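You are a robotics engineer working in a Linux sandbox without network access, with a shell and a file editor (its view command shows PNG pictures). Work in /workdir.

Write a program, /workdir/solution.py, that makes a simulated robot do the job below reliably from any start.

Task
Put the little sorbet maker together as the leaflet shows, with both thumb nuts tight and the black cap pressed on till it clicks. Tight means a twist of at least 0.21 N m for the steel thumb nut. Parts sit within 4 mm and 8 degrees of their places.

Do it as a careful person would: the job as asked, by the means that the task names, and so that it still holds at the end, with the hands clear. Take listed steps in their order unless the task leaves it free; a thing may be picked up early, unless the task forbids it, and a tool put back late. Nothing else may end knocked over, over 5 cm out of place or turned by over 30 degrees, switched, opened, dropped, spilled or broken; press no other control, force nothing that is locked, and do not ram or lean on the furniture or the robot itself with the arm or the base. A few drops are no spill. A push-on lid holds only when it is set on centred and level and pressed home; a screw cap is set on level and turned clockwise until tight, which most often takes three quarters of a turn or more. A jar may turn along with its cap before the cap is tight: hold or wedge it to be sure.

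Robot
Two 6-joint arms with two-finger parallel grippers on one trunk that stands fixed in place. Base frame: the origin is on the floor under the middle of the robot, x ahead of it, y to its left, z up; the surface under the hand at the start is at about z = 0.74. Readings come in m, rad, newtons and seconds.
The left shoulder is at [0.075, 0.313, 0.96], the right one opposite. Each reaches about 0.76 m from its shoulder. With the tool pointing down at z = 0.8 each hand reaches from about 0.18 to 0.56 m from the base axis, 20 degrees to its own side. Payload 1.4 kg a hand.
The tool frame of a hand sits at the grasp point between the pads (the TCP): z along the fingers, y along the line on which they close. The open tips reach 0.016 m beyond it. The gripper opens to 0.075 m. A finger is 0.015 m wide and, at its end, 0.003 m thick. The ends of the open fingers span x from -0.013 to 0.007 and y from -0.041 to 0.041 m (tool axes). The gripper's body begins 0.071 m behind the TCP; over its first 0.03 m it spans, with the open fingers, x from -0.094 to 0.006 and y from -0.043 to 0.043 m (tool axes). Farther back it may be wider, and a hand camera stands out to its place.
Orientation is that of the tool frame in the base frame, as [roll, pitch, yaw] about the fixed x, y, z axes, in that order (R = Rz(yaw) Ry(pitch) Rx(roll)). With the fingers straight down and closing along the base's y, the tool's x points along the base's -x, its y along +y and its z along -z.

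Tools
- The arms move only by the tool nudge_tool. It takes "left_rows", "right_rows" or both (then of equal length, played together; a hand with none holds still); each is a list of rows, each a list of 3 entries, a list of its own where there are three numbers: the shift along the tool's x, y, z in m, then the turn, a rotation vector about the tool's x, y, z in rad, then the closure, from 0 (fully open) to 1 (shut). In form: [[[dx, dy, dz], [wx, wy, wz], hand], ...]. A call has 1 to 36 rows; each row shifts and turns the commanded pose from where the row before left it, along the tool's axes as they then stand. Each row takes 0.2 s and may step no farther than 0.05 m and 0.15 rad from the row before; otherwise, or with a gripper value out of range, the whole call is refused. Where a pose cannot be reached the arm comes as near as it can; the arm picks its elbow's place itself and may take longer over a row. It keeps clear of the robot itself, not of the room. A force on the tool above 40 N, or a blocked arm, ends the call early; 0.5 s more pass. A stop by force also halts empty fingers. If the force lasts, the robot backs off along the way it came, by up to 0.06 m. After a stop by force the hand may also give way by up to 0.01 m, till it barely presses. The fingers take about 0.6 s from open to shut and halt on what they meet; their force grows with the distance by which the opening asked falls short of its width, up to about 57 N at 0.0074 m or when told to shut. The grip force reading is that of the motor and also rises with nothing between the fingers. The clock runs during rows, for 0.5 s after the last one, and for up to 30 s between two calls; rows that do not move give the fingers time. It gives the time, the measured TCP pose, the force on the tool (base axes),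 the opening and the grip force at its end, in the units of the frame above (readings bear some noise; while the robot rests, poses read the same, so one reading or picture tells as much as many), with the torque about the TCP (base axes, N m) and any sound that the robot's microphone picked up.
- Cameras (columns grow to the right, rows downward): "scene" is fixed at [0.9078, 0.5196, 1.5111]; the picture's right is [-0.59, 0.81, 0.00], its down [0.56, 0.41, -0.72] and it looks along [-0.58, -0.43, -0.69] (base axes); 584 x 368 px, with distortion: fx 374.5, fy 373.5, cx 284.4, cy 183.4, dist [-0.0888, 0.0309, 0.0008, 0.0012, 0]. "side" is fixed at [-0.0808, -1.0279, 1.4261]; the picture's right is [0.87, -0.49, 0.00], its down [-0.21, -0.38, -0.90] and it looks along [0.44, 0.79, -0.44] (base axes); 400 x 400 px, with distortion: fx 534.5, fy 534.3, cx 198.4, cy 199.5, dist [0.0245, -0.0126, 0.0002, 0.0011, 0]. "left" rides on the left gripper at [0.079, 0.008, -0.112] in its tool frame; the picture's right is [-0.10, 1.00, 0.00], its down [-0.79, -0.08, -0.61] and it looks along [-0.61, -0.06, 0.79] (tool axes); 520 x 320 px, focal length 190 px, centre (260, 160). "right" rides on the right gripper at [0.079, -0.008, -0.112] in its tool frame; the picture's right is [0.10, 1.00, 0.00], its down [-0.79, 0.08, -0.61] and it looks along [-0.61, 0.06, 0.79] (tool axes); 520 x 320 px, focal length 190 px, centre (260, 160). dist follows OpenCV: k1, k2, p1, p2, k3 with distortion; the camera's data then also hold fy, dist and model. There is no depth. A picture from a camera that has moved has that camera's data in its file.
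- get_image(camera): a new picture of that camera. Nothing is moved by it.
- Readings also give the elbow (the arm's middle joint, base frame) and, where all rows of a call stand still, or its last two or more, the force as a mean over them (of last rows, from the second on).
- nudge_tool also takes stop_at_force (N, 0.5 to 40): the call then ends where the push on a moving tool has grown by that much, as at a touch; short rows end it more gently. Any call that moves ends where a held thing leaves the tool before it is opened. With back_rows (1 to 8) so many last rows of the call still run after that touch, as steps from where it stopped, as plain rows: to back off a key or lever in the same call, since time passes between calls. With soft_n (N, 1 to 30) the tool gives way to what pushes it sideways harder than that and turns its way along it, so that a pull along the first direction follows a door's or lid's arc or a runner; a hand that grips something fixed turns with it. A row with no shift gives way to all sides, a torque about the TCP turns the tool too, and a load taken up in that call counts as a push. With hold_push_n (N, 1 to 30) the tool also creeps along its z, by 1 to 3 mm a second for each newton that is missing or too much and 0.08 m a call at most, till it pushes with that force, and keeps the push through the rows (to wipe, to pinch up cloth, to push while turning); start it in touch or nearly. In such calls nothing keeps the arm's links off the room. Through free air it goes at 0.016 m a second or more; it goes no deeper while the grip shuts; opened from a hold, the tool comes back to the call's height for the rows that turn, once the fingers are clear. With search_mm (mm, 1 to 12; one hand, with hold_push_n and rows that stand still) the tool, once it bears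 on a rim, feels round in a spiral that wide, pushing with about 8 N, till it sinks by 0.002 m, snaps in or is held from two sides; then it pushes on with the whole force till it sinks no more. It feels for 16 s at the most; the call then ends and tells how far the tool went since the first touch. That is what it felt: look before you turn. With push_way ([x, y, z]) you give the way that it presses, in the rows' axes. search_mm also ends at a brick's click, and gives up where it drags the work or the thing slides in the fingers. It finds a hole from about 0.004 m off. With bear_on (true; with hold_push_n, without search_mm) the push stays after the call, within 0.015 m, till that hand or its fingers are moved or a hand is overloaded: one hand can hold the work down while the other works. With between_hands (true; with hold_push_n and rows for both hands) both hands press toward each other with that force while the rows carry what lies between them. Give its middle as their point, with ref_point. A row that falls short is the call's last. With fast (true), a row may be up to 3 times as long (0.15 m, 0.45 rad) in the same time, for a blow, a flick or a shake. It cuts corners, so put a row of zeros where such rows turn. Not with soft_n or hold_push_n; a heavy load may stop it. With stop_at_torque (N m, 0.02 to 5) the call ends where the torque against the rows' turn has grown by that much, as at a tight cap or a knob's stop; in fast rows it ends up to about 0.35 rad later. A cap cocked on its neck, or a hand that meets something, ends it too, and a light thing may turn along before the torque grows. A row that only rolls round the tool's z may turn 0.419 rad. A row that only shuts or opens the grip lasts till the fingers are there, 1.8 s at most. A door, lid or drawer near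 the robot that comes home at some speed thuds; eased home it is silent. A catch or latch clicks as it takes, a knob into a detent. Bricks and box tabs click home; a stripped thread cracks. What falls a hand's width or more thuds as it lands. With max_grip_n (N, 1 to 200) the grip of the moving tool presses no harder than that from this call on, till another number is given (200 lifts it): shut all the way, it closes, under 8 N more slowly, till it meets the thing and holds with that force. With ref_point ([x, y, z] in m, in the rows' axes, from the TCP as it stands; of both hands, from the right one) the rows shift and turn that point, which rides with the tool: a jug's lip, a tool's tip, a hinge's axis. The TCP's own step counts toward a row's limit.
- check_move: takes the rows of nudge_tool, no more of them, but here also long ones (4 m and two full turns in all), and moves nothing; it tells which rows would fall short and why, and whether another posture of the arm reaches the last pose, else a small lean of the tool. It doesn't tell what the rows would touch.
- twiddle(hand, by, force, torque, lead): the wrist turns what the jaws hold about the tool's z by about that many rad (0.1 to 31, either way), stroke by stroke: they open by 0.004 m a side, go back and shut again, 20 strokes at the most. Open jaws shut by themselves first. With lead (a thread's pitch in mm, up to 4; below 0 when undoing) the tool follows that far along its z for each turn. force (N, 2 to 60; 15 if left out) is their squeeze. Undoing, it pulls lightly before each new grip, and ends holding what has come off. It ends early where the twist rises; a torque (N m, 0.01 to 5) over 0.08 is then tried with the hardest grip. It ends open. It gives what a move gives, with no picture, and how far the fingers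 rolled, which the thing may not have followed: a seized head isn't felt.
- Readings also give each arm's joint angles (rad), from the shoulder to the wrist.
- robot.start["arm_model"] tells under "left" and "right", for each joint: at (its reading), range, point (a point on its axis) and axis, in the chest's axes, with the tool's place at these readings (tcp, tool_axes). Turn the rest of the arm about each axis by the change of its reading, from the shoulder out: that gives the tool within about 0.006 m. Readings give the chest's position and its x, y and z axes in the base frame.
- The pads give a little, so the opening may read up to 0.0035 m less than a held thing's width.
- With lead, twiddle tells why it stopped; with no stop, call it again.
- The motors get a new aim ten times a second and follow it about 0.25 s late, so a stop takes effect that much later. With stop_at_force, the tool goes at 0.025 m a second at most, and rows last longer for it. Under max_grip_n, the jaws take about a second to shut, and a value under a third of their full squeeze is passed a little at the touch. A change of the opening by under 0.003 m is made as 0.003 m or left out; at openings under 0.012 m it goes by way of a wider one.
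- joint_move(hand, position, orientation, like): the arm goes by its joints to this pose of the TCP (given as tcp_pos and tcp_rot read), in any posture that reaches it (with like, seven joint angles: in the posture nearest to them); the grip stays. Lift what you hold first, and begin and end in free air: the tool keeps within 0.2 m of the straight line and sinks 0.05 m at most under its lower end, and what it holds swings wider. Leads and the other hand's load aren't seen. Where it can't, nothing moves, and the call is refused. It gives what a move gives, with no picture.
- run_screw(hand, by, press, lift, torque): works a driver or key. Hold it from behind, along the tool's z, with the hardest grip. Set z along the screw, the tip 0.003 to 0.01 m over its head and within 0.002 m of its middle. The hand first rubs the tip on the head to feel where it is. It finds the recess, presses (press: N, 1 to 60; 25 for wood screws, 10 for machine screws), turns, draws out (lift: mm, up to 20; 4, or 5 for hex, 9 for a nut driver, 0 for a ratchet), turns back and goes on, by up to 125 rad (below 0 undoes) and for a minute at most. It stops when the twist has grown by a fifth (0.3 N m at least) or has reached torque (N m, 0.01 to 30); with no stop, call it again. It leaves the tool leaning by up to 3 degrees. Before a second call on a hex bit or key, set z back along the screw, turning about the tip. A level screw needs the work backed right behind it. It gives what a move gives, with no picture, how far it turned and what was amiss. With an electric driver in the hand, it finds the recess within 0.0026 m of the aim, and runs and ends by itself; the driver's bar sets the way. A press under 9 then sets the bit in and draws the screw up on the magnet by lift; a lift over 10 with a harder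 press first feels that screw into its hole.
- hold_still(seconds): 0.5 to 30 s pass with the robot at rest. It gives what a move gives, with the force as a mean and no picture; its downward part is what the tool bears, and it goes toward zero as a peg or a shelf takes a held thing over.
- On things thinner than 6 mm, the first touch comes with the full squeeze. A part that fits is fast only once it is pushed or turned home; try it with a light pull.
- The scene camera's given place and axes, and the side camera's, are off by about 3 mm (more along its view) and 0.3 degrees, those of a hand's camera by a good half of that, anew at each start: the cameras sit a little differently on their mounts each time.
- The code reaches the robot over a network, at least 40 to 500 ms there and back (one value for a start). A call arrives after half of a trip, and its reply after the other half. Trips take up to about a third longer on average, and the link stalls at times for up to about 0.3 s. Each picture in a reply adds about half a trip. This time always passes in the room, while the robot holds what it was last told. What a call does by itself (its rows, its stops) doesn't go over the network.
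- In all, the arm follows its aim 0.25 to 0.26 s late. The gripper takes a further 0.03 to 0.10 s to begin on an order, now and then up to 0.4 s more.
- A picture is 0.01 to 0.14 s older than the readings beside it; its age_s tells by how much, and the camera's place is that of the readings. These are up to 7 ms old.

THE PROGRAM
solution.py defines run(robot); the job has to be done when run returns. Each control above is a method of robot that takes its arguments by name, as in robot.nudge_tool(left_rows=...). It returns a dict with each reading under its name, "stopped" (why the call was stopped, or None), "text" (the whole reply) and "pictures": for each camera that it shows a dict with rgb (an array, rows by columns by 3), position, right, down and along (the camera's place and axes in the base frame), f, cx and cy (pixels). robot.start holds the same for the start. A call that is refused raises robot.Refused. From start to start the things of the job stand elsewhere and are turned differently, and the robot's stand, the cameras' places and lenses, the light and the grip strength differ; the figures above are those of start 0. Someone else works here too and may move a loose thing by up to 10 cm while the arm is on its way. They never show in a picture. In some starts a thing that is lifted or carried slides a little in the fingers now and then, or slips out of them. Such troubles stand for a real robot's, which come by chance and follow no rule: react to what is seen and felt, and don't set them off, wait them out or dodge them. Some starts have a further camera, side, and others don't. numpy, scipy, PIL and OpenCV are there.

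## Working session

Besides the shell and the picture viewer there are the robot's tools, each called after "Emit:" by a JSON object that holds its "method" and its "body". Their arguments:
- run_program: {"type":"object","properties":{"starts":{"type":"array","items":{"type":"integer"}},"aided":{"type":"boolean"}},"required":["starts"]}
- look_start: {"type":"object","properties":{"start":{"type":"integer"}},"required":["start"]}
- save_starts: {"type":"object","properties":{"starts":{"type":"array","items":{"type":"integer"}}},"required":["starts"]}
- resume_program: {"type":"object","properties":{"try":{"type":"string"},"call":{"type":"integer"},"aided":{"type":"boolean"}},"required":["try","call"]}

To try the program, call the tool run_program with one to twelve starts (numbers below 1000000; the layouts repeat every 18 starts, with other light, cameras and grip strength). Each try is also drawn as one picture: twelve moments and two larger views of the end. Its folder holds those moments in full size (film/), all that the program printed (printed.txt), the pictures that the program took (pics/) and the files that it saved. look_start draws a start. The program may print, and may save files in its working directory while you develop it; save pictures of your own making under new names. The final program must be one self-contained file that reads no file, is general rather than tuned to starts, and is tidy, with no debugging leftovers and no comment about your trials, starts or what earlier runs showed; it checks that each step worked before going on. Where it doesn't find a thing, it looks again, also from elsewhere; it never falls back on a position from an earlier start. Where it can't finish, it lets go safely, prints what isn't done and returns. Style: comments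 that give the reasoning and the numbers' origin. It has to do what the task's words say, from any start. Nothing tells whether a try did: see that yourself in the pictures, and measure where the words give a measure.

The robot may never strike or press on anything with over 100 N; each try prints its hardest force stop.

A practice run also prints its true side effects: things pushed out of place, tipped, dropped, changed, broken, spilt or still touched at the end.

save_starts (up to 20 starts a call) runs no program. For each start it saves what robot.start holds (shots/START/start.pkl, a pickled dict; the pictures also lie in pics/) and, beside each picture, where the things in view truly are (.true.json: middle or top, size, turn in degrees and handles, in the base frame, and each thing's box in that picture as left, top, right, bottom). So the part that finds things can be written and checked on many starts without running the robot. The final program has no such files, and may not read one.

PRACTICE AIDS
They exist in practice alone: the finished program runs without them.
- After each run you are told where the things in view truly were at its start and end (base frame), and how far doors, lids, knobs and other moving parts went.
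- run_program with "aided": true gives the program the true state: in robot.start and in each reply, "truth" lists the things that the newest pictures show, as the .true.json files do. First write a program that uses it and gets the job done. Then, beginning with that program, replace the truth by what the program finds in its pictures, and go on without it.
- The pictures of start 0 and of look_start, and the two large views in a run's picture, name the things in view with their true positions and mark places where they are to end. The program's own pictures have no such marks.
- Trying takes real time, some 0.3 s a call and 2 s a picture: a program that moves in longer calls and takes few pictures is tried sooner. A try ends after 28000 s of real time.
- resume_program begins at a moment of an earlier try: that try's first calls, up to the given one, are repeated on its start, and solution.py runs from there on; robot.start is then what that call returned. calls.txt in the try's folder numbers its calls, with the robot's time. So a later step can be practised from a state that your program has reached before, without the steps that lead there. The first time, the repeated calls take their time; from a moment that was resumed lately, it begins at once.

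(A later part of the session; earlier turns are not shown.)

```bash
cd /workdir && cat src/j_scene.py
```

```text
# ----------------------------------------------------------------------------
# The scene: moving about in it, looking at it and keeping track of its things.
# ----------------------------------------------------------------------------
# Postures of the left arm (the right one mirrors them). The survey's were picked so that their pictures cover
# the table and together pin down the arm's errors; the hand stays above everything that can stand there.
MIRROR = {"left": np.ones(6), "right": np.array([-1, 1, 1, 1, -1, -1])}
PARK = np.array([0.95, -0.15, 0.1, 1.2, 0.0, 0.0])
SURVEY = np.array([[-0.05, 0.08, 0.03, 1.38, -0.26, 0.05], [-0.44, 0.17, 0.22, 1.28, 0.86, 0.44],
                   [-0.60, 0.31, 0.04, 1.35, 0.68, 1.42], [-0.55, 0.59, -0.57, 0.98, -0.44, 1.59],
                   [-0.27, -0.47, 0.69, 0.72, 0.39, 1.47], [-0.24, -0.79, 0.28, 1.32, -0.11, 1.43],
                   [-0.18, -0.59, 0.72, 0.73, -0.01, -0.35], [-0.86, 0.73, -0.97, 1.37, 0.21, 0.02],
                   [-0.81, 0.50, -0.44, 1.25, 0.03, -0.63], [-0.76, 0.32, -0.21, 1.28, -0.11, -1.09],
                   [-0.30, -0.14, 0.82, -0.17, -0.79, -1.19], [0.82, 0.38, -0.07, 1.38, -0.67, -1.46]])
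# Before anything is found: as high as the tallest part, and as the leaflets beyond x = 0.52 m.
UNSEEN = Body(Shape("unseen").slab((180, 900), (-800, 800), (700, 945)).slab((520, 900), (-800, 800), (700, 1010)),
              np.eye(4))


# The part of the table on which things may lie (x, y).
AREA = np.array([0.19, -0.6]), np.array([0.66, 0.6])
# A part that seems to lean by less than this (degrees) stands upright; small parts' fits are the least sure.
LEAST_LEAN = {PAIL: 5, CAN: 5, DASHER: 5, LID: 5, BRIDGE: 2, NUT: 8, CAP: 10}


def misfit(body):
    """Whether no more of a body's edges were found than fit by chance: few of a large one's, more of a small one's."""
    return body.score < (0.33 if body.shape in TALL else 0.42)


def arm_as_body(arm):
    """What an arm hides from the other hand's camera."""
    frames, cube = arm.frames, grid([1, 1, 1], 1)
    shape = Shape("arm").slab((-82, -6), (-36, 36), (-210, -105)).slab((-6, 108), (-24, 24), (-146, -96))
    for corners in gripper_corners(arm.opening):
        shape.block((corners[:, None] + 1.5 * MM * cube).reshape(-1, 3))
    joints = np.vstack([frames[2:5, :3, 3], apply(frames[4], WRIST_MOTOR[1])])
    for link in itertools.pairwise(apply(inv(frames[6]), joints)):
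        shape.block((np.array(link)[:, None] + 0.033 * cube).reshape(-1, 3))
    return Body(shape, frames[6])


def set_upright(body):
    if tilt(body.pose) < LEAST_LEAN.get(body.shape, 0) * DEG:
        middle = shift(body.shape.middle)
        body.pose = upright((body.pose @ middle)[:3, 3], heading(body.pose)) @ inv(middle)


def slab(centre, reach, top):
    """A square of the table's space in which something may stand."""
    return Body(Shape("slab").slab(*[(-reach / MM, reach / MM)] * 2, (0, top / MM)), shift(*centre[:2], 0))


def top_of(bodies):
    return max(apply(body.pose, body.shape.hull)[:, 2].max() for body in bodies)


def align(view, body, others, reach=0.012):
    """The shift across the line of sight that puts body's edges on those in the picture."""
    sight = unit(apply(body.pose, body.shape.middle) - view.camera[:3, 3])
    right = unit(np.cross(view.camera[:3, 1], sight))
    pose, _ = search([view], body.shape, [body.pose], grid([reach] * 2, 0.7 * MM) @ [right, np.cross(sight, right)], others)
    return pose[:3, 3] - body.position


def register(view, bodies, others=()):
    """Correct a camera's pose by bodies whose places are known; far from the survey's postures it is some mm off."""
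    shown = [visible_edges(view, body, [*bodies, *others])[3].sum() for body in bodies]
    if max(shown) > 60:
        view.set_camera(shift(-align(view, bodies[np.argmax(shown)], [*bodies, *others])) @ view.camera)
    fixed = [Body(body.shape, body.pose, [1e-5] * 6) for body in bodies]
    view.spread = LOOSE_VIEW
    view.set_camera(*fit([view], fixed, others, (4, 3, 2, 1.5, 1), trust=0.1))


class Scene:
    def __init__(self, robot):
        self.robot = robot
        self.arms = [Arm(robot, side) for side in SHOULDER]
        self.rng = np.random.default_rng(0)
        self.things = []
        self.assembled = []         # the pail and what is in it or on it
        self.hazards = [UNSEEN]     # where something may stand that has not been found
        self.last_view = {}
        self.alarms = []            # for each time that a thing was missed: the camera's place and the thing's

    def other(self, arm):
        return self.arms[arm is self.arms[0]]

    def part(self, shape):
        return next(body for body in self.things if body.shape is shape)

    def but(self, *bodies):
        """All other things, with the held ones where the hands now have them."""
        for arm in self.arms:
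            if arm.held:
                arm.held.pose = arm.pose @ arm.grip
        return [body for body in self.things if body not in bodies]

    def room(self, arm, opening=None, without=(), postures=None):
        """The space for arm with the fingers at opening, while the other arm stays or takes these postures."""
        other = self.other(arm)
        centres, radii = arm_balls(joint_frames(other.side, np.array(postures or [other.q])), hand_balls(other.opening))
        big = radii > 0.01
        return Room(arm, self.but(arm.held, *without) + self.hazards, arm.opening if opening is None else opening,
                    apply(arm.grip, arm.held.shape.skin()) if arm.held and arm.held not in without else None,
                    (centres[:, big].reshape(-1, 3), np.tile(radii[big], len(centres))))

    def full_room(self, arm, opening, without):
        """The space that arm will have once the other one is parked."""
        return self.room(arm, opening, without, [PARK * MIRROR[self.other(arm).side]])

    def ceiling(self):
        """The height of the tallest thing that stands loose."""
        return top_of(self.but(self.part(BENCH), *(arm.held for arm in self.arms)))

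    def overhead(self, arm, q):
        """Postures over q in which the hand and its load are above all loose things, the least changed first."""
        room, frames = self.room(arm), arm.true_frames(q, 0.0)
        across = frames[1, :3, 1]
        changes = sorted(itertools.product(range(-5, 6), range(3)), key=lambda change: np.hypot(*change))
        hands = np.array([moved(frames[6], np.r_[0.06 * back * np.cross(EZ, across), 10 * DEG * lean * across])
                          for lean, back in changes])
        lowest = (apply(hands, room.hand[:, :3])[..., 2] - room.hand[:, 3]).min(1)
        hands[:, 2, 3] += np.maximum(self.ceiling() + 0.02 - lowest, 0)
        postures = arm.solve(hands)
        postures = postures[joint_room(postures) > 0.05]
        return postures[room.gap(postures) > 0.012]

    def go(self, arm, *stops):
        """Go through postures by clear ways; between the inner ones, above all loose things."""
        corners = [arm.goal]
        for k, q in enumerate(stops):
            room = self.room(arm)
            if 0 < k < len(stops) - 1:
                room.bodies.append(slab([0.98, 0], 0.8, self.ceiling()))
            if np.abs(q - corners[-1]).max() > 0.002:
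                corners += room.route(corners[-1], q, self.rng)
        stopped = arm.glide(corners[1:])
        if stopped or np.abs(arm.goal - arm.q).max() > 0.08:
            arm.relax()
            raise Trouble(f"the {arm.side} arm did not get where it was sent ({stopped})")
        arm.learn()

    def travel(self, arm, q):
        """Go up, across and down to q, as someone may have moved a thing into any lower way."""
        self.go(arm, *([*self.overhead(arm, end), end][0] for end in (arm.goal, q)), q)

    def park(self, arm):
        """Take an arm out of the way; with a part in it, the hand stays over the table."""
        q = PARK * MIRROR[arm.side]
        if arm.held:
            q[0] *= 0.1
            q = [*self.overhead(arm, q), q][0]
        if np.abs(arm.goal - q).max() > 0.01:
            self.travel(arm, q)
            arm.resync()

    def look(self, arm):
        view = self.last_view[arm] = View(arm, self.robot.get_image(camera=arm.side)["pictures"][arm.side])
        view.blockers = [arm_as_body(self.other(arm))]
        arm.q = view.q
        return view

    def imagine(self, arm, q):
        """The view that the arm's camera would have in a posture; it has no picture."""
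        view = copy.copy(self.last_view[arm])
        view.q, view.colour, view.spread = q, None, VIEW_SPREAD
        view.place(np.zeros(6))
        return view

    def lookouts(self, arm, centre, room, count, farthest=0.36):
        """Views that the arm's camera could have of centre, from postures drawn at random."""
        # The wrist is bent no farther than in the survey, where the calibration holds.
        q = self.rng.uniform([-1.5, -1.0, -1.0, -0.4, -1.0, -1.7], [1.5, 1.3, 1.2, 1.42, 1.0, 1.7], (30000, 6))
        x, y, z = apply(inv(forward(arm.side, q) @ arm.mount()), centre[None])[:, 0].T
        # The gripper covers the picture's lower middle.
        q = q[(z > 0.13) & (z < farthest) & (np.abs(x) < 0.6 * z) & (y < -0.1 * z) & (y > -0.6 * z)][:500]
        views, blockers = [self.imagine(arm, posture) for posture in q[room.gap(q) > 0.02][:count]], [arm_as_body(self.other(arm))]
        for view in views:
            view.blockers = blockers
        return views

    def shift_with(self, body, pose):
        """Give body a new pose; the pail takes all that is in it along."""
        body.pose = pose
        for each in self.assembled:
            if each.base is body:
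                each.pose = pose @ each.expected

    def sighted(self, views, body):
        """Fit a thing anew to close views, if they show enough of it."""
        others, eye = self.but(body), views[-1].camera[:3, 3]
        shown = sum(visible_edges(view, body, others)[3].sum() for view in views)
        pose, _ = search(views, body.shape, [body.pose], grid([0.01, 0.01, 0], 0.5 * MM), others)
        lean = 0.004 if tilt(body.pose) < 0.02 else 0.04
        new = Body(body.shape, pose, [0.003, 0.003, 0.001, lean, lean, 0.08])
        fit(views, [new], others, trust=0.2)
        print('  sighted', body.shape.name, fmt(difference(new.pose, body.pose)), round(new.score, 2), round(new.seen))  #dbg
        record(views, [new], others)  #dbg
        if min(shown, new.seen) < 12 + 150 * body.shape.size:
            return
        if not misfit(new):
            set_upright(new)
            self.shift_with(body, new.pose)
        # If it was missed from here before and then found in the same place, it is this view that is poor.
        elif not any(norm(eye - old) < 0.08 and norm(body.position - place) < 0.005 for old, place in self.alarms):
            self.alarms.append((eye, body.position))
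            body.lost = True
            raise Trouble(f"the {body.shape.name} is not where it was")

    def approach(self, arm, q, body):
        """Look down from over q, to see that body and the tall things near it are still where they were."""
        options, shown = [*self.overhead(arm, q), q][:20], []
        for posture in options:
            view = self.imagine(arm, posture)
            view.blockers = [Body(arm.held.shape, view.tool @ arm.grip)] if arm.held else []
            shown.append(visible_edges(view, body, self.but(body, arm.held))[3].sum())
        self.travel(arm, options[np.argmax(shown >= 0.6 * np.max(shown))])
        view = self.look(arm)
        self.sighted([view], body)
        for thing in self.but(body, arm.held, *self.assembled[1:]):
            if thing.shape in TALL and norm(thing.position - body.position) < 0.3:
                self.sighted([view], thing)
        return view

    def look_over(self, low, high, count, views, known):
        """Take count more pictures of a part of the table, each of what the others have shown least."""
        middle = np.r_[(low + high) / 2, TABLE + 0.012]
        cells = middle + grid(np.r_[(high - low) / 2, 0], max(0.02, (high - low).max() / 30))

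        def shown(view):
            away = view.camera[:3, 3] - cells
            return in_sight(view, cells, known) * np.sqrt(np.abs(unit(away)[:, 2])) * np.minimum(0.18 / norm(away), 1) ** 2

        for arm in self.arms:
            self.park(arm)
        taken, sight = [], 0.08 + sum(shown(view) for view in views) + np.zeros(len(cells))
        options = [view for arm in self.arms if not arm.held for centre in cells[self.rng.choice(len(cells), 4)]
                   for view in self.lookouts(arm, centre, self.room(arm), 20)]
        gains = [shown(view) for view in options]
        for _ in range(min(count, len(options))):
            # Pictures from nearly the same place add little.
            fresh = [min([1] + [norm(view.camera[:3, 3] - old.camera[:3, 3]) / 0.12 for old in taken]) for view in options]
            k = np.argmax(np.log1p(gains / sight).sum(1) * fresh)
            sight += gains[k]
            taken.append(options[k])
        for arm in self.arms:
            for view in sorted((view for view in taken if view.arm is arm), key=lambda view: view.q[5]):
                self.park(self.other(arm))
                self.travel(arm, view.q)
                views.append(self.look(arm))
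                register(views[-1], known)

    def locate(self, body):
        """Find a thing anew: where it was, then round there, then all over the table."""
        group, shape = self.assembled if body.shape is PAIL else [body], body.shape
        others, centre, views = self.but(*group, *(arm.held for arm in self.arms)), body.position[:2], []
        known = [other for other in others if not other.lost]
        # What is in the pail hides some of its edges.
        sure = SURE[shape] * (0.85 if len(group) > 1 else 1)

        def seek(middle, reach, count, guess):
            low, high = np.clip([middle - reach, middle + reach], *AREA)
            self.look_over(low, high, count, views, known)
            best = refine(views, shape, guess, others, 0.012, 0.15)
            best.score *= min(1, 0.3 + tinted(views, best))
            if best.score < sure + DOUBT:
                elsewhere = find(Plan(views, *np.clip([low - 0.1, high + 0.1], *AREA)), shape, others)
                best = max(best, elsewhere, key=lambda each: each.score)
            print('  locate', shape.name, reach, fmt(difference(best.pose, body.pose)), round(tilt(best.pose) / DEG), best.score)  #dbg
            record(views, [best], others)  #dbg
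            return best

        # Till it is found, the arms keep above all places that it may have been moved to.
        self.hazards = [slab(centre, 0.1 + norm((shape.high - shape.low)[:2]) / 2, min(top_of(group), TABLE + 0.02 + shape.size))]
        try:
            # The more of the table has been seen, the less sure a find needs to be.
            for reach, count, share in ((0.02, 3, 1), (0.13, 4, 0.95), (0.2, 5, 0.9), (1.0, 12, 0.9), (1.0, 12, 0.8)):
                found = seek(centre, reach, count, body.pose)
                if 0.75 * sure < found.score < sure + DOUBT:
                    found = seek(apply(found.pose, shape.middle)[:2], 0.02, 3, found.pose)
                if found.score > share * sure:
                    if shape in (CAN, CAP) and tilt(found.pose) > 45 * DEG:
                        self.look_over(*(apply(found.pose, shape.middle)[:2] + [[-0.02], [0.02]]), 4, views, known)
                        found.pose = either_way(views, found, others)
                    set_upright(found)
                    twins = found.pose @ symmetries(shape)
                    self.shift_with(body, min(twins, key=lambda T: norm(difference(T, body.pose)[3:])))
                    body.lost = False
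                    return
        finally:
            self.hazards = []
        raise DeadEnd(f"the {shape.name} is nowhere to be seen")

    def survey(self):
        """Calibrate the arms and find the bench and all the parts."""
        for arm in self.arms:
            if arm.pose[2, 3] < 0.99:
                arm.follow(arm.straight(shift(0, 0, 1.0 - arm.pose[2, 3]) @ arm.target))
            self.go(arm, PARK * MIRROR[arm.side])
            arm.resync()
        views = []
        for arm in self.arms:
            for q in SURVEY:
                self.go(arm, q * MIRROR[arm.side])
                views.append(self.look(arm))
            self.go(arm, PARK * MIRROR[arm.side])
        tracks = calibrate(self.arms, views)
        plan, found = Plan(views, *AREA), []
        for shape in (BENCH, PAIL, CAN, LID, DASHER):
            found.append(find(plan, shape, found))
        level(self.arms, views, tracks, [body for body in found if body.score > 0.8 * SURE[body.shape]])
        self.things, self.hazards, self.assembled = found, [], [found[1]]
        plan = Plan(views, *AREA)
        for shape in (BRIDGE, CRANK, CAP, NUT, NUT):
            self.things.append(find(plan, shape, self.things))
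        for body in self.things:
            set_upright(body)
            print(body.shape.name, body.position.round(4), round(heading(body.pose) / DEG), round(tilt(body.pose) / DEG), round(body.score, 2))  #dbg
            body.lost = body.score < SURE[body.shape] and body.shape is not BENCH
        # What cannot be found now may show once the tall parts are out of the way.
        for body in self.things:
            with contextlib.suppress(Trouble, DeadEnd):
                if body.lost:
                    self.locate(body)
```

```bash
cd /workdir && sed -n 255,492p src/k_job.py
```

```text
    def __init__(self, robot):
        super().__init__(robot)
        self.seated = {}    # for each step, the part that is in its place
        self.begun = set()  # the steps whose nut has been turned
        self.taken = None   # how the part lay that was taken last

    # ---- Taking and leaving parts ----
    def arrive(self, arm, T, up):
        """Come down on T from up above it."""
        path = arm.reach(line(shift(up) @ T, T, norm(up) / 4.5))
        # Joints that the way down hardly moves get a run-up of their own, or friction would leave them anywhere.
        travel = path[-1] - path[0]
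        way = np.where(np.abs(travel) > 0.004, np.sign(travel), np.where(arm.way < 0, -1, 1))
        path -= np.outer(np.linspace(1, 0, len(path)), way * np.maximum(0.016 - np.abs(travel), 0))
        path[-1] = arm.solve(T, way)
        back = np.linspace(arm.goal, path[0], 2 + int(np.abs(path[0] - arm.goal).max() / 0.04))[1:]
        arm.run([*back, path[0], *path[1:-1], (path[-2] + 3 * path[-1]) / 4, path[-1]])
        print('   arrive', fmt(difference(arm.pose, T)), fmt(arm.q - arm.goal), fmt(arm.bias))  #dbg
        arm.learn()

    def reach_for(self, move):
        """Bring the fingers to a part, looking twice on the way that it is still there."""
        arm, body = move.arm, move.body
        print(body.shape.name, arm.side, round(move.cost, 1), 'width', fmt(move.width), 'pitch', round(np.arccos(-(body.pose @ move.hand)[2, 2]) / DEG), move.goal is not None and round(np.arccos(-(move.goal @ move.hand)[2, 2]) / DEG), 'sweep', round(move.sweep / DEG), 't', max(a.reply['t'] for a in self.arms))  #dbg
        self.park(self.other(arm))
        arm.closure, arm.opening = 1 - move.opening / FULL_OPENING, max(arm.opening, move.opening)
        up, height = way_in(body, body.pose @ move.hand), hover_height(body, body.pose @ move.hand)

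        def hand(over):
            return shift(up * over) @ body.pose @ move.hand

        far = self.approach(arm, arm.reach(hand(height)), body.base or body)
        self.go(arm, arm.reach(hand(height)))
        arm.resync()
        near, far.spread = self.look(arm), 2.5 * VIEW_SPREAD
        self.sighted([near], body.base or body)
        self.sighted([far, near], body)
        for _ in range(3):
            self.arrive(arm, hand(height - 0.016), up * 0.02)
            if norm(difference(arm.pose, arm.target)[:3]) < max(0.3 * (move.opening - move.width) - MM, 2 * MM):
                break
        arm.run(arm.straight(hand(0), 0.006))
        miss = difference(hand(0), arm.pose)[:3]
        if norm(miss) > 1.5 * MM:
            arm.run(arm.straight(shift(np.clip(0.7 * miss, -0.003, 0.003)) @ arm.target, 0.001))
        print('  at pick', fmt(miss), fmt(difference(arm.pose, hand(0))))  #dbg

    def take(self, move, step):
        """Close the fingers on a part and lift it."""
        arm, body = move.arm, move.body
        self.reach_for(move)
        arm.play_rows(arm.finger_rows(0), max_grip_n=200)
        off = difference(inv(arm.pose) @ body.pose @ move.hand, np.eye(4))
        print('  closed', fmt(off), arm.opening, arm.reply[arm.side + '_grasp_force'])  #dbg
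        if not max(move.width - 0.006, EMPTY) < arm.opening < move.width + 0.004:
            body.lost = True
            raise Trouble(f"the fingers closed to {arm.opening / MM:.0f} mm on the {body.shape.name}")
        # The pads centre and square the part, so only what the hand is off along them remains.
        grip = moved(np.eye(4), off * [1, 0, 1, 0, 1, 0]) @ inv(move.hand)
        if body.shape is NUT:
            grip = grip @ spin(2, wrap(np.arctan2(grip[1, 1], grip[1, 0]) + FLAT / 2 * (arm.opening > ON_FLATS), FLAT))
        arm.held, arm.grip, arm.first_grip, self.taken = body, grip, grip, body.pose
        arm.load = np.r_[apply(grip, body.shape.middle), step.mass]
        self.lift(arm, shift(0, 0, self.lift_for(body, step)) @ arm.target)

    def lift(self, arm, T):
        """Raise the hand straight to T; a part that does not come along with some newtons is let go."""
        arm.run(arm.straight(T, 0.006))
        print('  lifted', fmt(difference(arm.pose, T)), arm.opening, fmt(arm.force, 1))  #dbg
        if arm.pose[2, 3] < T[2, 3] - 0.012:
            body = self.release(arm, arm.opening + SLACK)
            body.lost = True
            raise Trouble(f"the {body.shape.name} is stuck")

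    def release(self, arm, opening):
        """Let go of the held part and raise the fingers clear of it; returns the part."""
        body = arm.held
        body.pose = arm.pose @ arm.grip
        arm.held, arm.load = None, NO_LOAD
        arm.freeze()
        arm.play_rows(arm.rows([arm.goal]) + arm.finger_rows(opening))
        arm.withdraw(way_in(body, arm.target) * hover_height(body, arm.target))
        return body

    def set_down(self, move):
        """Put the held part on the table."""
        arm, body = move.arm, move.body
        print('  set down', fmt(move.goal[:3, 3]), round(heading(move.goal) / DEG), round(tilt(move.goal) / DEG))  #dbg
        self.park(self.other(arm))
        self.travel(arm, arm.reach(shift(0, 0, LIFT) @ move.goal @ inv(arm.grip)))
        arm.run(arm.straight(shift(0, 0, -0.003) @ move.goal @ inv(arm.grip), 0.004))
        self.release(arm, move.opening)
        # A part that does not stand may have rolled or fallen over, and is looked for anew.
        body.pose, body.lost = move.goal, tilt(move.goal) > 20 * DEG
        if not body.lost:
            self.sighted([self.look(arm)], body)

    # ---- Measuring a part against the pail, with both hands' cameras ----
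    def loosen(self, body, expected, spread):
        """The bodies for a fit: body, the pail about where it is, and its contents where they sit in it."""
        pail = self.part(PAIL)
        pail.expected, pail.spread = upright(pail.position, heading(pail.pose)), [0.002] * 3 + [0.003, 0.003, 0.01]
        body.expected, body.spread = expected, spread
        return [body, *self.assembled]

    def bring_observer(self, fitting):
        """Put the other hand's camera where it best tells how the held part lies to what it has to meet."""
        arm, step, observer = fitting.arm, fitting.step, self.other(fitting.arm)
        shape, height, _ = max(step.entries, key=lambda entry: entry[2])
        postures = [arm.reach(fitting.hand(*place)) for place in ((shape, height + HOVER), (PAIL, step.top), (PAIL, step.height))]
        others = self.but(arm.held, *self.assembled)
        own, hand = self.imagine(arm, postures[0]), arm_as_body(arm)
        own.blockers, hand.pose = [], own.tool
        bodies = self.loosen(Body(step.shape, own.tool @ arm.grip), own.tool @ arm.grip, [0.003] * 3 + [0.04] * 3)
        # How the probes shift against the target when the cameras and the bodies move; height matters less.
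        probes, target = apply(bodies[0].pose, step.probes), bodies.index(self.part(shape))
        J = np.zeros((len(probes), 2 + len(bodies), 3, 6))
        for k, sign in ((0, 1), (target, -1)):
            J[:, 2 + k] = [sign * carried(probe - bodies[k].position)[:3] * [[1], [1], [0.4]] for probe in probes]
        J = J.swapaxes(1, 2).reshape(3 * len(probes), -1)
        centre, room = probes.mean(0), self.room(observer, postures=[arm.q, *postures])
        options = [view for view in self.lookouts(observer, centre, room, 140, 0.45)
                   if unit(view.camera[:3, 3] - centre)[2] > 0.15][:60]
        if not options:
            raise Trouble(f"the {observer.side} hand finds no place to watch from")
        options[0].spread = LOOSE_VIEW
        known = prior_equations([own, options[0]], bodies, np.zeros((2, 6)))[0]
        index = np.r_[0:6, 12:len(known)]
        known[np.ix_(index, index)] += 0.03 * edge_equations([own], bodies, others, 1)[0]

        def doubt(view):
            view.blockers, H = [hand], known.copy()
            H[6:, 6:] += 0.03 * edge_equations([view], bodies, others, 1)[0]
            return np.trace(J @ np.linalg.solve(H, J.T))

        best = min(options, key=doubt)
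        print('  observer options', len(options), best.q.round(2), fmt(best.camera[:3, 3] - centre), fmt(np.sqrt(doubt(best) / len(probes))))  #dbg
        self.travel(observer, best.q)

    def watch(self, arm):
        """Pictures of the pail from both hands; the working hand's camera sets the frame."""
        own = self.look(arm)
        self.sighted([own], self.part(PAIL))
        side = self.look(self.other(arm))
        register(side, self.assembled, self.but(*self.assembled))
        return [own, side]

    def measure(self, views, body, expected, lean, guesses):
        """Fit a part together with the pail and its contents; returns the guess that fits clearly better, if any."""
        pail, others = self.part(PAIL), self.but(body, *self.assembled)
        views[1].spread = 2 * VIEW_SPREAD
        better = reconsider(views, body, guesses, self.assembled + others)
        if better is not None:
            body.pose = expected = better
        views[1].spread = LOOSE_VIEW
        bodies = self.loosen(body, expected, [0.002] * 3 + [lean] * 3)
        old = [b.pose for b in bodies]  #dbg
        cameras = fit(views, bodies, others, trust=0.1)
        for b, o in zip(bodies, old): print('  measured', b.shape.name, fmt(difference(b.pose, o)), round(b.score, 2), round(b.seen), fmt(difference(inv(pail.pose) @ b.pose, np.eye(4))) if b is not pail else (fmt(b.position), fmt(tilt(b.pose)), fmt(views[1].rest)), 'SWITCHED' * (b is body and better is not None)) if b.seen > 10 else 0  #dbg
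        record(views, bodies, others, cameras)  #dbg
        if pail.score < 0.38:
            pail.lost = True
            raise Trouble("the pail is not where it was")
        return better

    def measure_held(self, arm):
        """See how the part sits in the fingers, in which it may have slid."""
        views, body = self.watch(arm), arm.held
        tool = views[0].tool
        # A small part's lean hardly shows, so it is taken to change less.
        lean = 0.012 if body.shape in (NUT, CAP, LID) else 0.02
        # A long slide is followed up in several goes.
        for _ in range(3):
            slid = self.measure(views, body, tool @ arm.first_grip, lean, tool @ slides(body.shape) @ arm.grip)
            arm.grip = inv(tool) @ body.pose
            if slid is not None:
                arm.first_grip = inv(tool) @ slid
            if body.score > 0.65:
                return
        if body.seen > 40 and misfit(body):
            # It has swung far round; a rough pose is enough to set it down by and take it anew.
            others, turns = self.but(body), spin(1, np.arange(-75, 76, 3) * DEG)
            shifts = grid(0.2 * body.shape.size * (EX + EZ), MM) @ tool[:3, :3].T
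            swung = reconsider(views, body, search(views, body.shape, tool @ turns @ arm.grip, shifts, others)[0][None], others)
            arm.grip = arm.first_grip = arm.grip if swung is None else inv(tool) @ swung
            raise Trouble(f"the {body.shape.name} has slid too far in the fingers")

    def check_seat(self, fitting, body):
        """See that a part that was let go sits right."""
        step, views = fitting.step, self.watch(fitting.arm)
        if step.pinned:
            body.pose = make_pose(fitting.at(PAIL, step.height)[:3, 3], body.pose[:3, :3])
        x, y, yaw = grid([step.play + MM] * 2 + [0.005 * (body.shape.folds > 0)], 0.5 * MM).T
        guesses = shift(np.c_[x, y, 0 * x]) @ fitting.at(PAIL, step.height) @ spin(2, yaw * (30 if step.keyed else 100))
        self.measure(views, body, body.pose, 0.04, guesses)
        body.lost = body.score < 0.35
        if body.lost or not self.adopt(body, step):
            body.lost = body.score < 0.5 or step.pinned
            raise Trouble(f"the {body.shape.name} does not sit right")

    def adopt(self, body, step):
        """Tells if a part is in its seat; if so, it is from now on fitted as riding on the pail."""
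        rest = inv(self.part(PAIL).pose) @ body.pose
        miss = min((difference(rest, seat) for seat in step.seats), key=lambda miss: norm(miss[3:]))
        off, lean = norm(miss[:2]), norm(miss[3:] * [1, 1, step.keyed])
        print('  adopt?', fmt(miss)) if off < 0.03 else 0  #dbg
        # What is round a pin cannot be off it, however it seems to sit. Another part that has caught on
        # something is 7 mm high at the least; the crank sags by 4 degrees.
        if not (off < 0.008 and -0.011 < miss[2] < 0.0045 and lean < 25 * DEG if step.pinned
                else off < step.play + 0.003 and abs(miss[2]) < 0.0035 and lean < 7.5 * DEG):
            return False
        position = step.seats[0, :3, 3] + np.r_[miss[:2], 0] * step.play / max(off, step.play)
        if body.shape is NUT and miss[2] < -0.003:      # it has been screwed on already
            position[2] = max(rest[2, 3], BRIDGE_TOP * MM)
        body.expected = make_pose(position, rest[:3, :3]) if body.shape is CRANK else upright(position, heading(rest))
        lean = 0.015 if body.shape is CRANK else 0.002
        body.base, body.spread = self.part(PAIL), [0.3 * MM + 0.25 * step.play] * 2 + [0.4 * MM, lean, lean, 0.02]
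        body.pose, self.seated[step] = body.base.pose @ body.expected, body
        self.assembled.append(body)
        # What goes over the dasher's shaft pulls it to within a millimetre of its own middle.
        if body.shape in (LID, BRIDGE, CRANK):
            dasher = self.part(DASHER)
            dasher.expected = upright(np.r_[apply(body.expected, HUB * EZ)[:2], FLOOR[DASHER] * MM], heading(dasher.expected))
            dasher.spread = [0.7 * MM] * 2 + dasher.spread[2:]
        return True

    # ---- Fitting a part ----
    def enter(self, fitting, shape, height, play):
        """Bring the held part past one entry; tells if that worked."""
        arm = fitting.arm
        if fitting.above(shape, height) > 0.025:
            arm.run(arm.straight(fitting.hand(shape, height + HOVER + 0.012)))
        if not play:
            if fitting.step.entries[0][:2] == (shape, height):
                self.arrive(arm, fitting.hand(shape, height + HOVER), 0.012 * EZ)
            return fitting.sink(shape, height) or fitting.feel_for(shape, height)
        for _ in range(2):
            self.arrive(arm, fitting.hand(shape, height + HOVER), 0.012 * EZ)
```

```bash
cd /workdir && grep -n -E "measured|sighted|Trouble|held " runs/037_start137/log.txt | awk -F: '$1>0' | tail -70 | cut -c1-200; cat tmp/r2.py
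```

```text
487:  measured dasher [-0.7, -1.1, 0.7, -0.6, -1.2, -8.1] 0.41 37 [-0.9, -1.4, 18.5, -0.3, 0.2, -0.6] 
488:  measured lid [-1.6, -1.5, 0.1, -0.6, -1.1, -8.2] 0.52 189 [-0.5, -1.2, 143.4, -0.0, -0.2, -2612.5] 
489:  measured bridge [-0.9, -0.7, 0.9, -0.3, -1.0, -4.7] 0.76 546 [0.3, -0.8, 172.3, -0.4, -0.2, 4.0] 
490:  measured nut [-0.1, -0.0, 0.9, -1.0, -0.9, -3.9] 0.69 185 [97.8, 0.0, 184.4, 0.1, -0.3, 2837.0] 
491:  measured nut [-1.0, -1.6, 1.2, -0.9, -0.9, -7.8] 0.55 186 [-98.0, 0.2, 184.4, 0.1, 0.2, -3117.3] 
492:  measured crank [-0.6, -1.5, 0.6, -10.0, -13.0, 37.9] 0.42 281 [-1.4, -0.5, 184.0, 37.3, 58.6, -1545.0] 
494:  measured cap [-1.3, -2.0, -1.0, 1.8, -0.5, -0.0] 0.6 42 [-0.6, 2.5, 231.4, 29.7, -10.5, -9.3] SWITCHED
495:  measured pail [0.1, -0.9, 0.2, -0.2, -0.3, -2.4] 0.5 361 ([469.5, 10.0, 739.9], 1.7, [3.7, 3.5, 4.4, 8.3, 17.6, 6.7]) 
496:  measured dasher [-0.1, -1.0, 0.2, -0.0, -0.6, -2.4] 0.45 37 [-0.9, -1.2, 18.6, -0.6, 0.3, -0.6] 
497:  measured lid [-0.5, -0.9, 0.2, -0.2, -0.4, -2.4] 0.57 188 [-0.0, -0.9, 143.4, -0.2, -0.3, -2612.5] 
498:  measured bridge [0.1, -0.8, 0.0, -0.1, 0.1, -2.4] 0.76 546 [0.3, -0.9, 172.1, -0.3, -0.6, 4.0] 
499:  measured nut [0.1, -0.6, 0.0, -0.2, -0.3, -2.6] 0.68 186 [97.8, 0.0, 184.2, 0.0, -0.3, 2836.8] 
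500:  measured nut [0.0, -1.0, 0.0, -0.2, -0.3, -3.1] 0.56 186 [-98.0, 0.2, 184.2, 0.1, 0.2, -3118.0] 
501:  measured crank [-0.4, -0.7, 0.2, 1.5, 0.8, 2.1] 0.42 282 [-0.9, -0.4, 184.0, 37.7, 56.5, -1540.5] 
503:  measured cap [-1.3, -2.3, -1.1, 2.9, -0.9, -0.1] 0.52 42 [-0.3, 2.2, 231.3, 47.7, -11.8, -6.0] SWITCHED
504:  measured pail [0.0, -0.8, 0.1, 0.2, 0.3, -3.3] 0.52 358 ([469.5, 9.2, 740.0], 1.3, [3.7, 3.5, 4.4, 8.3, 17.6, 6.7]) 
505:  measured dasher [-0.0, -0.8, 0.1, 0.1, 0.2, -3.2] 0.52 34 [-0.8, -1.2, 18.6, -0.6, 0.4, -0.5] 
506:  measured lid [-0.4, -0.9, 0.1, 0.2, 0.2, -3.3] 0.61 188 [0.3, -0.6, 143.5, -0.3, -0.4, -2612.5] 
507:  measured bridge [0.1, -0.8, 0.0, -0.3, 0.0, -2.4] 0.75 547 [0.3, -0.9, 172.1, -0.1, -0.1, 4.9] 
508:  measured nut [0.2, -0.5, 0.0, 0.2, 0.3, -3.3] 0.68 186 [97.9, 0.0, 184.1, 0.0, -0.3, 2836.7] 
509:  measured nut [0.0, -1.1, 0.0, 0.2, 0.3, -1.5] 0.6 188 [-98.1, 0.1, 184.2, 0.1, 0.2, -3116.3] 
510:  measured crank [-0.3, -0.7, 0.0, 0.6, -0.3, -3.4] 0.4 282 [-0.6, -0.4, 183.9, 36.8, 56.3, -1540.7] 
513:  sighted pail [-0.6, 3.2, 0.2, 2.4, 1.2, -3.0] 0.42 259
515:  measured cap [-1.0, 0.1, -0.3, -1.1, -0.6, 0.0] 0.54 35 [-0.1, 0.7, 217.9, 3.7, 4.2, 11.9] 
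516:  measured pail [-0.0, -1.5, 0.1, 2.0, 0.5, -3.0] 0.52 476 ([468.9, 10.8, 740.3], 2.1, [-0.8, 4.8, 2.6, 3.3, 3.4, 2.3]) 
517:  measured can [-0.1, -1.4, 0.1, 2.0, 0.4, -3.0] 0.39 15 [-0.5, -0.7, 15.0, -0.1, 0.1, -1582.9] 
518:  measured dasher [-0.0, -1.5, 0.2, 2.1, 0.4, -3.0] 0.37 12 [-1.0, -1.5, 18.5, -0.1, 0.0, -0.7] 
519:  measured lid [-1.1, -2.5, -0.5, 2.7, 0.1, -3.1] 0.44 266 [-0.4, -1.0, 143.4, -0.3, -1.0, -2612.6] 
520:  measured bridge [-0.2, -1.8, 0.3, 1.7, -1.0, 1.8] 0.67 510 [0.4, -0.7, 172.2, -0.4, 1.5, 5.4] 
521:  measured nut [0.2, -1.5, 0.4, 1.9, 0.5, 4.3] 0.71 159 [98.0, 0.2, 184.1, 0.0, -0.1, 2840.1] 
522:  measured nut [0.2, -2.1, 0.4, 2.0, 0.6, -1.9] 0.47 161 [-98.2, 0.1, 184.4, 0.1, 0.1, -3116.6] 
523:  measured crank [0.0, -2.0, 0.2, -8.4, 5.2, 28.6] 0.36 239 [-1.1, -0.8, 184.0, 55.6, 53.6, -1559.0] 
525:  measured cap [0.1, 0.0, 0.0, -0.1, 0.2, -0.0] 0.4 34 [0.5, -1.0, 218.1, 4.2, 4.2, 19.3] 
526:  measured pail [-0.0, -1.7, -0.1, 0.3, 0.0, -7.4] 0.57 473 ([468.9, 9.1, 740.2], 2.4, [-0.8, 4.8, 2.6, 3.3, 3.4, 2.3]) 
527:  measured can [-0.0, -1.7, -0.1, 0.3, 0.0, -7.4] 0.4 15 [-0.5, -0.7, 15.0, -0.1, 0.0, -1582.9] 
528:  measured dasher [-0.2, -1.7, -0.0, 0.3, -0.3, -7.5] 0.54 10 [-0.9, -1.4, 18.6, -0.2, 0.3, -0.8] 
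529:  measured lid [-0.6, -1.7, 0.1, -0.2, 0.1, -7.4] 0.54 266 [0.2, -0.8, 143.6, -0.3, -0.3, -2612.6] 
530:  measured bridge [0.0, -1.6, -0.1, 0.9, 0.3, -5.0] 0.67 508 [0.4, -0.8, 172.1, -0.8, 1.0, 7.8] 
531:  measured nut [0.2, -1.0, -0.2, 0.3, 0.0, -6.8] 0.7 159 [98.1, 0.1, 184.1, 0.1, -0.2, 2840.7] 
532:  measured nut [-0.2, -2.4, -0.3, 0.3, 0.0, -1.6] 0.61 163 [-98.3, 0.0, 184.2, 0.1, 0.1, -3110.8] 
533:  measured crank [-0.6, -2.2, -0.2, 3.2, -5.0, -2.5] 0.39 233 [-0.7, -0.2, 184.0, 49.1, 52.5, -1554.3] 
535:  measured cap [0.2, -0.3, -0.0, 0.4, 0.2, -0.0] 0.45 35 [0.2, -0.9, 218.1, 4.1, 3.6, 21.0] 
536:  measured pail [-0.0, -0.1, -0.0, 0.0, -0.3, -1.7] 0.59 472 ([468.9, 9.0, 740.2], 2.4, [-0.8, 4.8, 2.6, 3.3, 3.4, 2.3]) 
537:  measured can [0.0, -0.1, -0.0, 0.1, -0.3, -1.7] 0.39 15 [-0.6, -0.7, 15.0, -0.1, -0.0, -1582.9] 
538:  measured dasher [-0.0, -0.1, -0.0, 0.1, -0.3, -1.7] 0.56 11 [-0.9, -1.4, 18.6, -0.2, 0.3, -0.8] 
539:  measured lid [-0.1, -0.2, 0.0, 0.0, -0.3, -1.7] 0.53 266 [0.2, -0.7, 143.6, -0.2, -0.3, -2612.5] 
540:  measured bridge [0.0, -0.1, -0.0, 0.0, -0.1, 0.5] 0.66 510 [0.3, -0.9, 172.2, -0.7, 0.8, 10.0] 
541:  measured nut [-0.0, -0.0, -0.0, 0.1, -0.3, -1.0] 0.68 159 [98.1, 0.2, 184.1, 0.0, -0.1, 2841.4] 
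542:  measured nut [-0.3, -0.3, -0.1, 0.0, -0.4, -4.1] 0.5 164 [-98.2, 0.1, 184.2, 0.0, 0.1, -3113.2] 
543:  measured crank [-0.1, -0.7, -0.1, 2.7, 0.8, -16.7] 0.37 237 [-0.9, 0.3, 183.9, 49.7, 49.0, -1569.2] 
566:  sighted pail [1.5, -4.7, -0.0, 0.1, 0.2, 0.6] 0.41 20
568:  measured cap [-0.1, -0.4, -0.1, 1.2, 0.6, 0.0] 0.62 75 [-0.8, -0.5, 204.8, -4.8, -3.0, -1.2] SWITCHED
569:  measured pail [0.1, -1.5, -0.5, -3.0, 0.7, 1.2] 0.67 219 ([468.9, 7.6, 739.7], 1.0, [-2.0, 2.6, 1.1, -2.3, -2.4, -1.2]) 
570:  measured dasher [0.2, -1.5, -0.5, -3.0, 0.9, 1.4] 0.54 25 [-1.0, -1.4, 18.6, -0.2, 0.1, -0.6] 
571:  measured lid [0.6, -0.8, -0.1, -3.4, 0.8, 1.3] 0.55 78 [-0.1, -1.2, 144.1, -0.1, 0.3, -2612.5] 
572:  measured bridge [0.0, -1.0, -0.9, -3.4, 2.3, -0.7] 0.69 404 [0.4, -0.8, 171.8, 0.4, -0.5, 8.1] 
573:  measured nut [0.1, -1.0, -0.9, -2.9, 0.6, 3.1] 0.75 183 [98.1, 0.2, 183.8, 0.0, 0.1, 2843.2] 
574:  measured nut [0.1, -0.7, -0.8, -3.0, 0.6, 1.5] 0.6 130 [-98.1, 0.1, 183.8, -0.1, -0.0, -3112.9] 
575:  measured crank [0.5, -0.8, 0.2, -4.6, 1.7, 1.1] 0.32 276 [-1.2, 0.1, 184.7, 51.4, 50.3, -1569.3] 
581:  sighted pail [0.6, -1.0, -1.0, 1.7, 3.5, 10.6] 0.59 389
584:  sighted pail [0.4, 0.1, -0.3, -0.3, 0.1, -1.2] 0.67 144
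585:[85]  sighted cap [-3.7, -0.3, -0.6, 0.0, 0.0, 0.0] 0.44 56
612:   >> 2093.6 stopped in row 1 (left hand): the arm was blocked (hand on something outside); the commanded pose is now the measured one ['stops so far: 3', 'stopped in row 1 (left hand): the arm wa
617:  sighted pail [-0.4, 0.8, -0.0, 4.3, 3.0, -7.5] 0.58 463
618:[87]  sighted crank [-0.5, -0.5, 0.2, -14.5, 7.5, -9.8] 0.52 155
622:  sighted pail [-0.7, -0.2, -0.1, 2.9, 2.8, -2.3] 0.57 274
625:  sighted pail [-0.1, -0.1, -0.2, 0.4, -1.1, 6.4] 0.56 61
626:[90]  sighted crank [-1.4, 2.1, 0.3, 9.4, -5.5, -12.9] 0.5 338
637:  sighted pail [-0.3, 0.3, 0.1, 0.5, 0.0, 0.0] 0.74 69
638:[92]  sighted crank [0.6, 1.2, -0.1, -6.4, -22.7, 7.0] 0.53 200
import sys; sys.path.insert(0,'/workdir')
from devlib import *
# r2.py run:shot[:radius mm] ... -> tmp/a.png (plain | overlay) centred on the first body
ims=[]
for a in sys.argv[1:]:
    p=a.split(':'); run,k=p[0],int(p[1]); run=run if '_' in run else glob.glob(f'runs/*_start{run}')[-1][5:] if 0 else run
    views,bodies,others,cams=shots_of(run,[k])[k]
    for i,v in enumerate(views):
        if cams: v.camera=cams[i]
        b=bodies[0]; r=(float(p[2])*MM if len(p)>2 else max(norm(b.shape.high-b.shape.low)*.7,.03)); u,d=v.project(apply(b.pose,b.shape.middle)); kk=min(r/d*v.f,160)
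        S=300; M=np.array([[-2*kk/S,0,u[0]+kk],[0,-2*kk/S,u[1]+kk]]); im=cv2.warpAffine(v.rgb[...,::-1],M,(S,S),flags=cv2.INTER_CUBIC|cv2.WARP_INVERSE_MAP); o=im.copy()
        for bb,c in zip(bodies,[(255,0,255)]+[(255,255,0),(0,255,255),(0,0,255)]*5):
            for q in visible_edges(v,bb,[x for x in (*bodies,*others) if x is not bb])[1]:
                cv2.circle(o,tuple(np.round((u+kk-q)*S/(2*kk)*4).astype(int)),4,c,-1,cv2.LINE_AA,2)
        cv2.putText(im,'%s %d %.2f'%(run[-2:],k,b.score),(3,14),0,.45,(0,255,255)); ims+=[im,o]
montage(ims,6)
```

```bash
cd /workdir && grep -n -B14 "Trouble: the pail" runs/037_start137/log.txt | grep -v ">>" | cut -c1-170 | tail -50; sed -n 586,616p runs/037_start137/log.txt | grep -v ">>" | cut -c1-170; grep -n "^T \|T cap\|T crank" runs/037_start137/log.txt | tail -20 | cut -c1-170
```

```text
418-  measured bridge [-0.2, -1.8, 0.1, -2.0, 1.0, -0.0] 0.76 476 [0.4, -0.7, 172.4, 0.9, -1.0, 6.6] 
419-  measured nut [0.3, -1.4, 1.3, -2.2, 0.8, -0.3] 0.62 151 [97.9, 0.0, 184.6, 0.2, -0.3, 2839.0] 
420-  measured nut [-0.3, -2.3, 1.4, -2.0, 0.9, -2.7] 0.46 141 [-98.0, 0.2, 184.5, 0.0, 0.1, -3117.1] 
421-  measured crank [-0.1, -1.8, 0.4, 2.3, -7.8, 12.5] 0.36 230 [-0.5, -0.2, 184.1, 35.1, 44.9, -1561.5] 
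422-[65]  reconsider [0.1, -0.0, 0.1, -0.0, 1.3, -0.0] 0.6 [0.3, 0.8, 0.4, -20.7, 11.8, 0.0] 0.57 28
423-  measured cap [-0.1, -0.0, 0.1, -0.1, -0.2, 0.0] 0.62 28 [-2.4, -4.9, 233.6, 3.7, -3.0, -13.4] 
424-  measured pail [0.1, -0.6, 0.2, 0.2, 0.3, -0.3] 0.27 355 ([469.1, 9.5, 739.9], 3.0, [-2.0, 7.3, -2.8, -4.2, -0.7, 7.2]) 
425-  measured can [0.1, -0.7, 0.2, 0.2, 0.3, -0.3] 0.4 12 [-0.6, -0.8, 15.0, 0.2, 0.1, -1582.9] 
426-  measured dasher [0.1, -0.9, 0.3, 0.6, 0.2, -0.1] 0.33 36 [-1.0, -1.3, 18.6, -0.3, 0.1, -0.8] 
427-  measured lid [0.5, 0.2, 0.1, 0.1, 0.6, -0.3] 0.45 169 [-0.7, -1.8, 143.6, 0.3, 0.4, -2612.6] 
428-  measured bridge [0.4, -0.7, 0.1, -0.0, 0.3, 1.9] 0.66 482 [0.2, -0.8, 172.2, 1.1, -1.0, 8.8] 
429-  measured nut [0.2, -0.8, 0.2, 0.3, 0.3, -0.4] 0.52 151 [97.8, 0.2, 184.5, 0.0, -0.1, 2838.9] 
430-  measured nut [0.0, -0.7, 0.1, 0.1, 0.2, -2.1] 0.44 142 [-97.9, 0.2, 184.4, -0.1, 0.1, -3119.0] 
431-  measured crank [0.4, -0.3, 0.3, 5.0, -5.5, -4.6] 0.26 232 [-0.5, -0.7, 184.1, 27.3, 41.9, -1566.1] 
432:[66]Trouble: the pail is not where it was t 1839.3
--
448-  locate pail 0.02 [-0.1, -3.4, -2.2, 5.3, 7.3, -15.8] 0 0.4376885135215758
452-  sighted pail [0.3, 2.6, 1.0, 0.6, -1.0, 9.1] 0.61 89
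455-  observer options 60 [-0.09  0.38  0.09  0.94 -0.75 -0.9 ] [-118.5, 164.0, 125.2] 2.6
457-  sighted pail [-0.3, 7.4, 0.0, 0.3, -1.5, 13.7] 0.32 136
458:[70]Trouble: the pail is not where it was t 1923.7
   arrive [-0.1, 0.1, -2.6, 3.4, 6.2, 2.5] [0.3, 6.1, -1.5, 3.4, -0.7, -2.7] [1.7, -0.5, -2.0, -0.9, -0.5, 0.2]
   arrive [0.2, -0.3, -2.2, 4.1, 9.6, 0.7] [1.0, 14.8, -18.9, 14.4, -3.2, -0.9] [1.7, -1.2, -1.8, -1.2, -0.4, 0.4]
   arrive [0.2, -0.6, -0.9, 0.1, 4.6, -3.8] [0.6, 5.9, -7.5, 3.7, -4.3, 3.3] [1.6, -2.6, -0.3, -2.6, -0.1, 0.5]
  at pick [-0.2, 0.5, 0.6] [0.2, -0.5, -0.6, -1.9, 3.0, -2.5]
  touch [-0.8, -0.1, 0.8] 30.7
  press 4 [-0.2, 1.7, -1.0, 0.5, 4.3, 2.3] [1.8, -1.8, 3.4] [-0.002  0.022  0.009  0.021 -0.013  0.   ]
  press 8 [-2.8, 0.9, -3.5, 2.9, 17.5, -4.2] [-5.8, 6.0, 1.6] [ 0.     0.041  0.023  0.039 -0.019 -0.001]
  press 12 [-3.6, 0.9, -4.8, 3.3, 22.7, -2.8] [-0.6, -0.6, 10.8] [-0.     0.06   0.039  0.06  -0.033  0.002]
  press 15 [-5.2, 1.0, -6.5, 2.4, 29.8, -4.8] [-0.4, -1.6, 14.8] [-0.     0.085  0.044  0.086 -0.042  0.002]
  press 19 [-6.4, 1.6, -8.1, 4.1, 36.4, -4.4] [0.6, -1.9, 18.3] [-0.001  0.107  0.055  0.108 -0.055  0.003]
  press 23 [-7.4, 1.3, -9.3, 7.0, 42.3, -6.4] [-1.3, 1.4, 19.5] [ 0.     0.127  0.071  0.128 -0.068  0.003]
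  press 27 [-8.3, 1.7, -11.7, 14.4, 51.2, -7.3] [-2.3, 1.8, 22.0] [ 0.001  0.142  0.091  0.143 -0.084  0.003]
  press 31 [-9.0, 1.1, -17.0, 20.6, 62.0, -10.7] [-0.8, 1.0, 24.2] [ 0.001  0.153  0.106  0.166 -0.095  0.001]
  press 38 [-1.2, 1.7, -2.7, 10.5, 11.9, 3.2] [-6.8, 6.0, -5.9] [-0.002 -0.004  0.007 -0.009 -0.001  0.001]
```

```bash
cd /workdir && cat tmp/y1.py; echo ----; cat rec.py; echo ----; cat L
```

```text
import glob,re,collections,numpy as np
D=collections.defaultdict(list)
for f in sorted(glob.glob('runs/02[2-7]_start*/log.txt')+glob.glob('runs/03[6-9]_start*/log.txt')+glob.glob('runs/04?_start*/log.txt')):
    L=[re.sub(r'^\[\d+\]','',l) for l in open(f,errors='ignore')]; n=0; raw=open(f,errors='ignore').read().split('\n')
    for i,l in enumerate(L):
        if l.startswith('  reconsider'):
            m=re.match(r'  measured (\w+) \[.*?\] (\S+) (\d+)',L[i+1])
            j=i+1
            while j<len(L) and (L[j].startswith('  measured') or ' T ' in L[j]): j+=1
            if m and j<len(L) and not L[j].startswith('  reconsider'):
                kind='seat' if L[j].startswith(('  adopt','Trouble')) else 'held'
                k=re.match(r'\[(\d+)\]',raw[j])
                D[m[1],kind].append((float(m[2]),int(m[3]),f[5:-8].replace('_start','/'),k and k[1]))
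for k,v in sorted(D.items()):
    s=np.array([x[0] for x in v]); print(k,len(v),np.percentile(s,[2,10,50,90]).round(2),'seen',np.percentile([x[1] for x in v],[2,50]).round(),[x for x in sorted(v)[:7]] if k[1]=='held' else '')
----


import pickle as _pk, time as _tm, traceback as _tb, os as _os, builtins as _bi
_LOG=[]; _SHOTS=[]
def print(*a,**k):
    if not _LOG: _LOG.append(open('log.txt','w',buffering=1))
    _bi.print(*a,**k,file=_LOG[0])
_PARTS={'little sorbet pail':'pail','little cream can':'can','little dasher':'dasher','can lid':'lid','iron bridge':'bridge','little crank':'crank','steel thumb nut':'nut','shaft cap':'cap'}
class Recorder:
    def __init__(s, robot): s._r=robot; s.start=robot.start; s.Refused=robot.Refused; s.n=0; s.known=set(); s.f=open('log.pks','wb'); _pk.dump(robot.start,s.f)
    def __getattr__(s, name):
        def call(**kw):
            try: r=getattr(s._r,name)(**kw)
            except s.Refused as e: print('REFUSED',name,e); raise
            s.n+=1; _pk.dump((name,kw,r),s.f); s.f.flush()
            if name=='get_image':
                for t in r.get('truth',[]):
                    key=(t['name'],tuple(t['centre']),t['yaw'],t['tilt'])
                    if t['name'] in _PARTS and key not in s.known:
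                        s.known.add(key); print('      T',s.n,_PARTS[t['name']],t['centre'],t['yaw'],t['tilt'],t['foot_top_z'])
            return r
        return call
_SH={s.name:s for s in (BENCH,PAIL,CAN,DASHER,LID,BRIDGE,NUT,CRANK,CAP,UNSEEN.shape)}
_CL={c.__name__:c for c in (Arm,Body,View,Move,Shape,Job,Fitting,Strokes)}
class _P(_pk.Pickler):
    def persistent_id(s,o):
        if isinstance(o,Recorder): return ('robot',)
        if isinstance(o,Shape) and _SH.get(o.name) is o: return ('shape',o.name)
        if isinstance(o,Step): return ('step',STEPS.index(o))
        if isinstance(o,type) and _CL.get(o.__name__) is o: return ('class',o.__name__)
def _load(path,robot=None):
    class U(_pk.Unpickler):
        def persistent_load(s,p): return robot if p[0]=='robot' else _SH[p[1]] if p[0]=='shape' else STEPS[p[1]] if p[0]=='step' else _CL[p[1]]
    return U(open(path,'rb')).load()
def _light(v):
    v=copy.copy(v); v.field=v.tints=v.colour=None; return v
def record(views,bodies,others,cameras=None):
    if not _SHOTS: _SHOTS.append(open('shots.pks','wb')); _SHOTS.append(0)
    views=[_light(v) for v in views[-4:]]
    for v in views:
        v.arm=copy.copy(v.arm); v.arm.reply=v.arm.held=None; v.rgb=cv2.imencode('.png',v.rgb)[1]; v.clear=cv2.imencode('.png',v.clear)[1]
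    _P(_SHOTS[0]).dump((views,bodies,others,cameras)); _SHOTS[0].flush(); _SHOTS[1]+=1
    _LOG[0].write('[%d]'%(_SHOTS[1]-1))
def checkpoint(job,tag,*more):
    job.calls=job.robot.n; job.more=more; keep=job.last_view; job.last_view={a:_light(v) for a,v in keep.items()}
    _P(open(f'state_{tag}.pkl','wb')).dump(job); job.last_view=keep
    print('== checkpoint',tag,'call',job.robot.n,'t',max(a.reply['t'] for a in job.arms),'real %.0f'%(_tm.time()-_T0))
def restore(robot,path):
    job=_load(path,robot); robot.n=job.calls
    return job
def final(job):
    import resource
    for c in ('scene','side'):
        try: job.robot.get_image(camera=c)
        except Exception: pass
    s='== end t %s calls %d real %.0f cpu %.0f rss %d'%(max(a.reply['t'] for a in job.arms),job.robot.n,_tm.time()-_T0,_tm.process_time(),resource.getrusage(resource.RUSAGE_SELF).ru_maxrss/1024)
    print(s); _bi.print(s)
    for l in open('log.txt'):
        if 'Trouble' in l or 'Stopped' in l or 'Error' in l: _bi.print(l.strip()[:150])
_T0=_tm.time()
----
#!/bin/bash
# L run from-pattern [count] : compact log
awk -v pat="$2" '$0~pat{p=1} p' runs/$1/log.txt | sed -e 's/; the commanded pose is now the measured one//' -e 's/^\[[0-9]*\]//' -e 's/\.0\([],]\)/\1/g' -e 's/, / /g' -e "s/\['stopped.*//" | grep -v -e "^ *sighted" -e "^ *measured" -e reconsider -e " T " | cut -c1-${W:-150} | head -${3:-100}
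```

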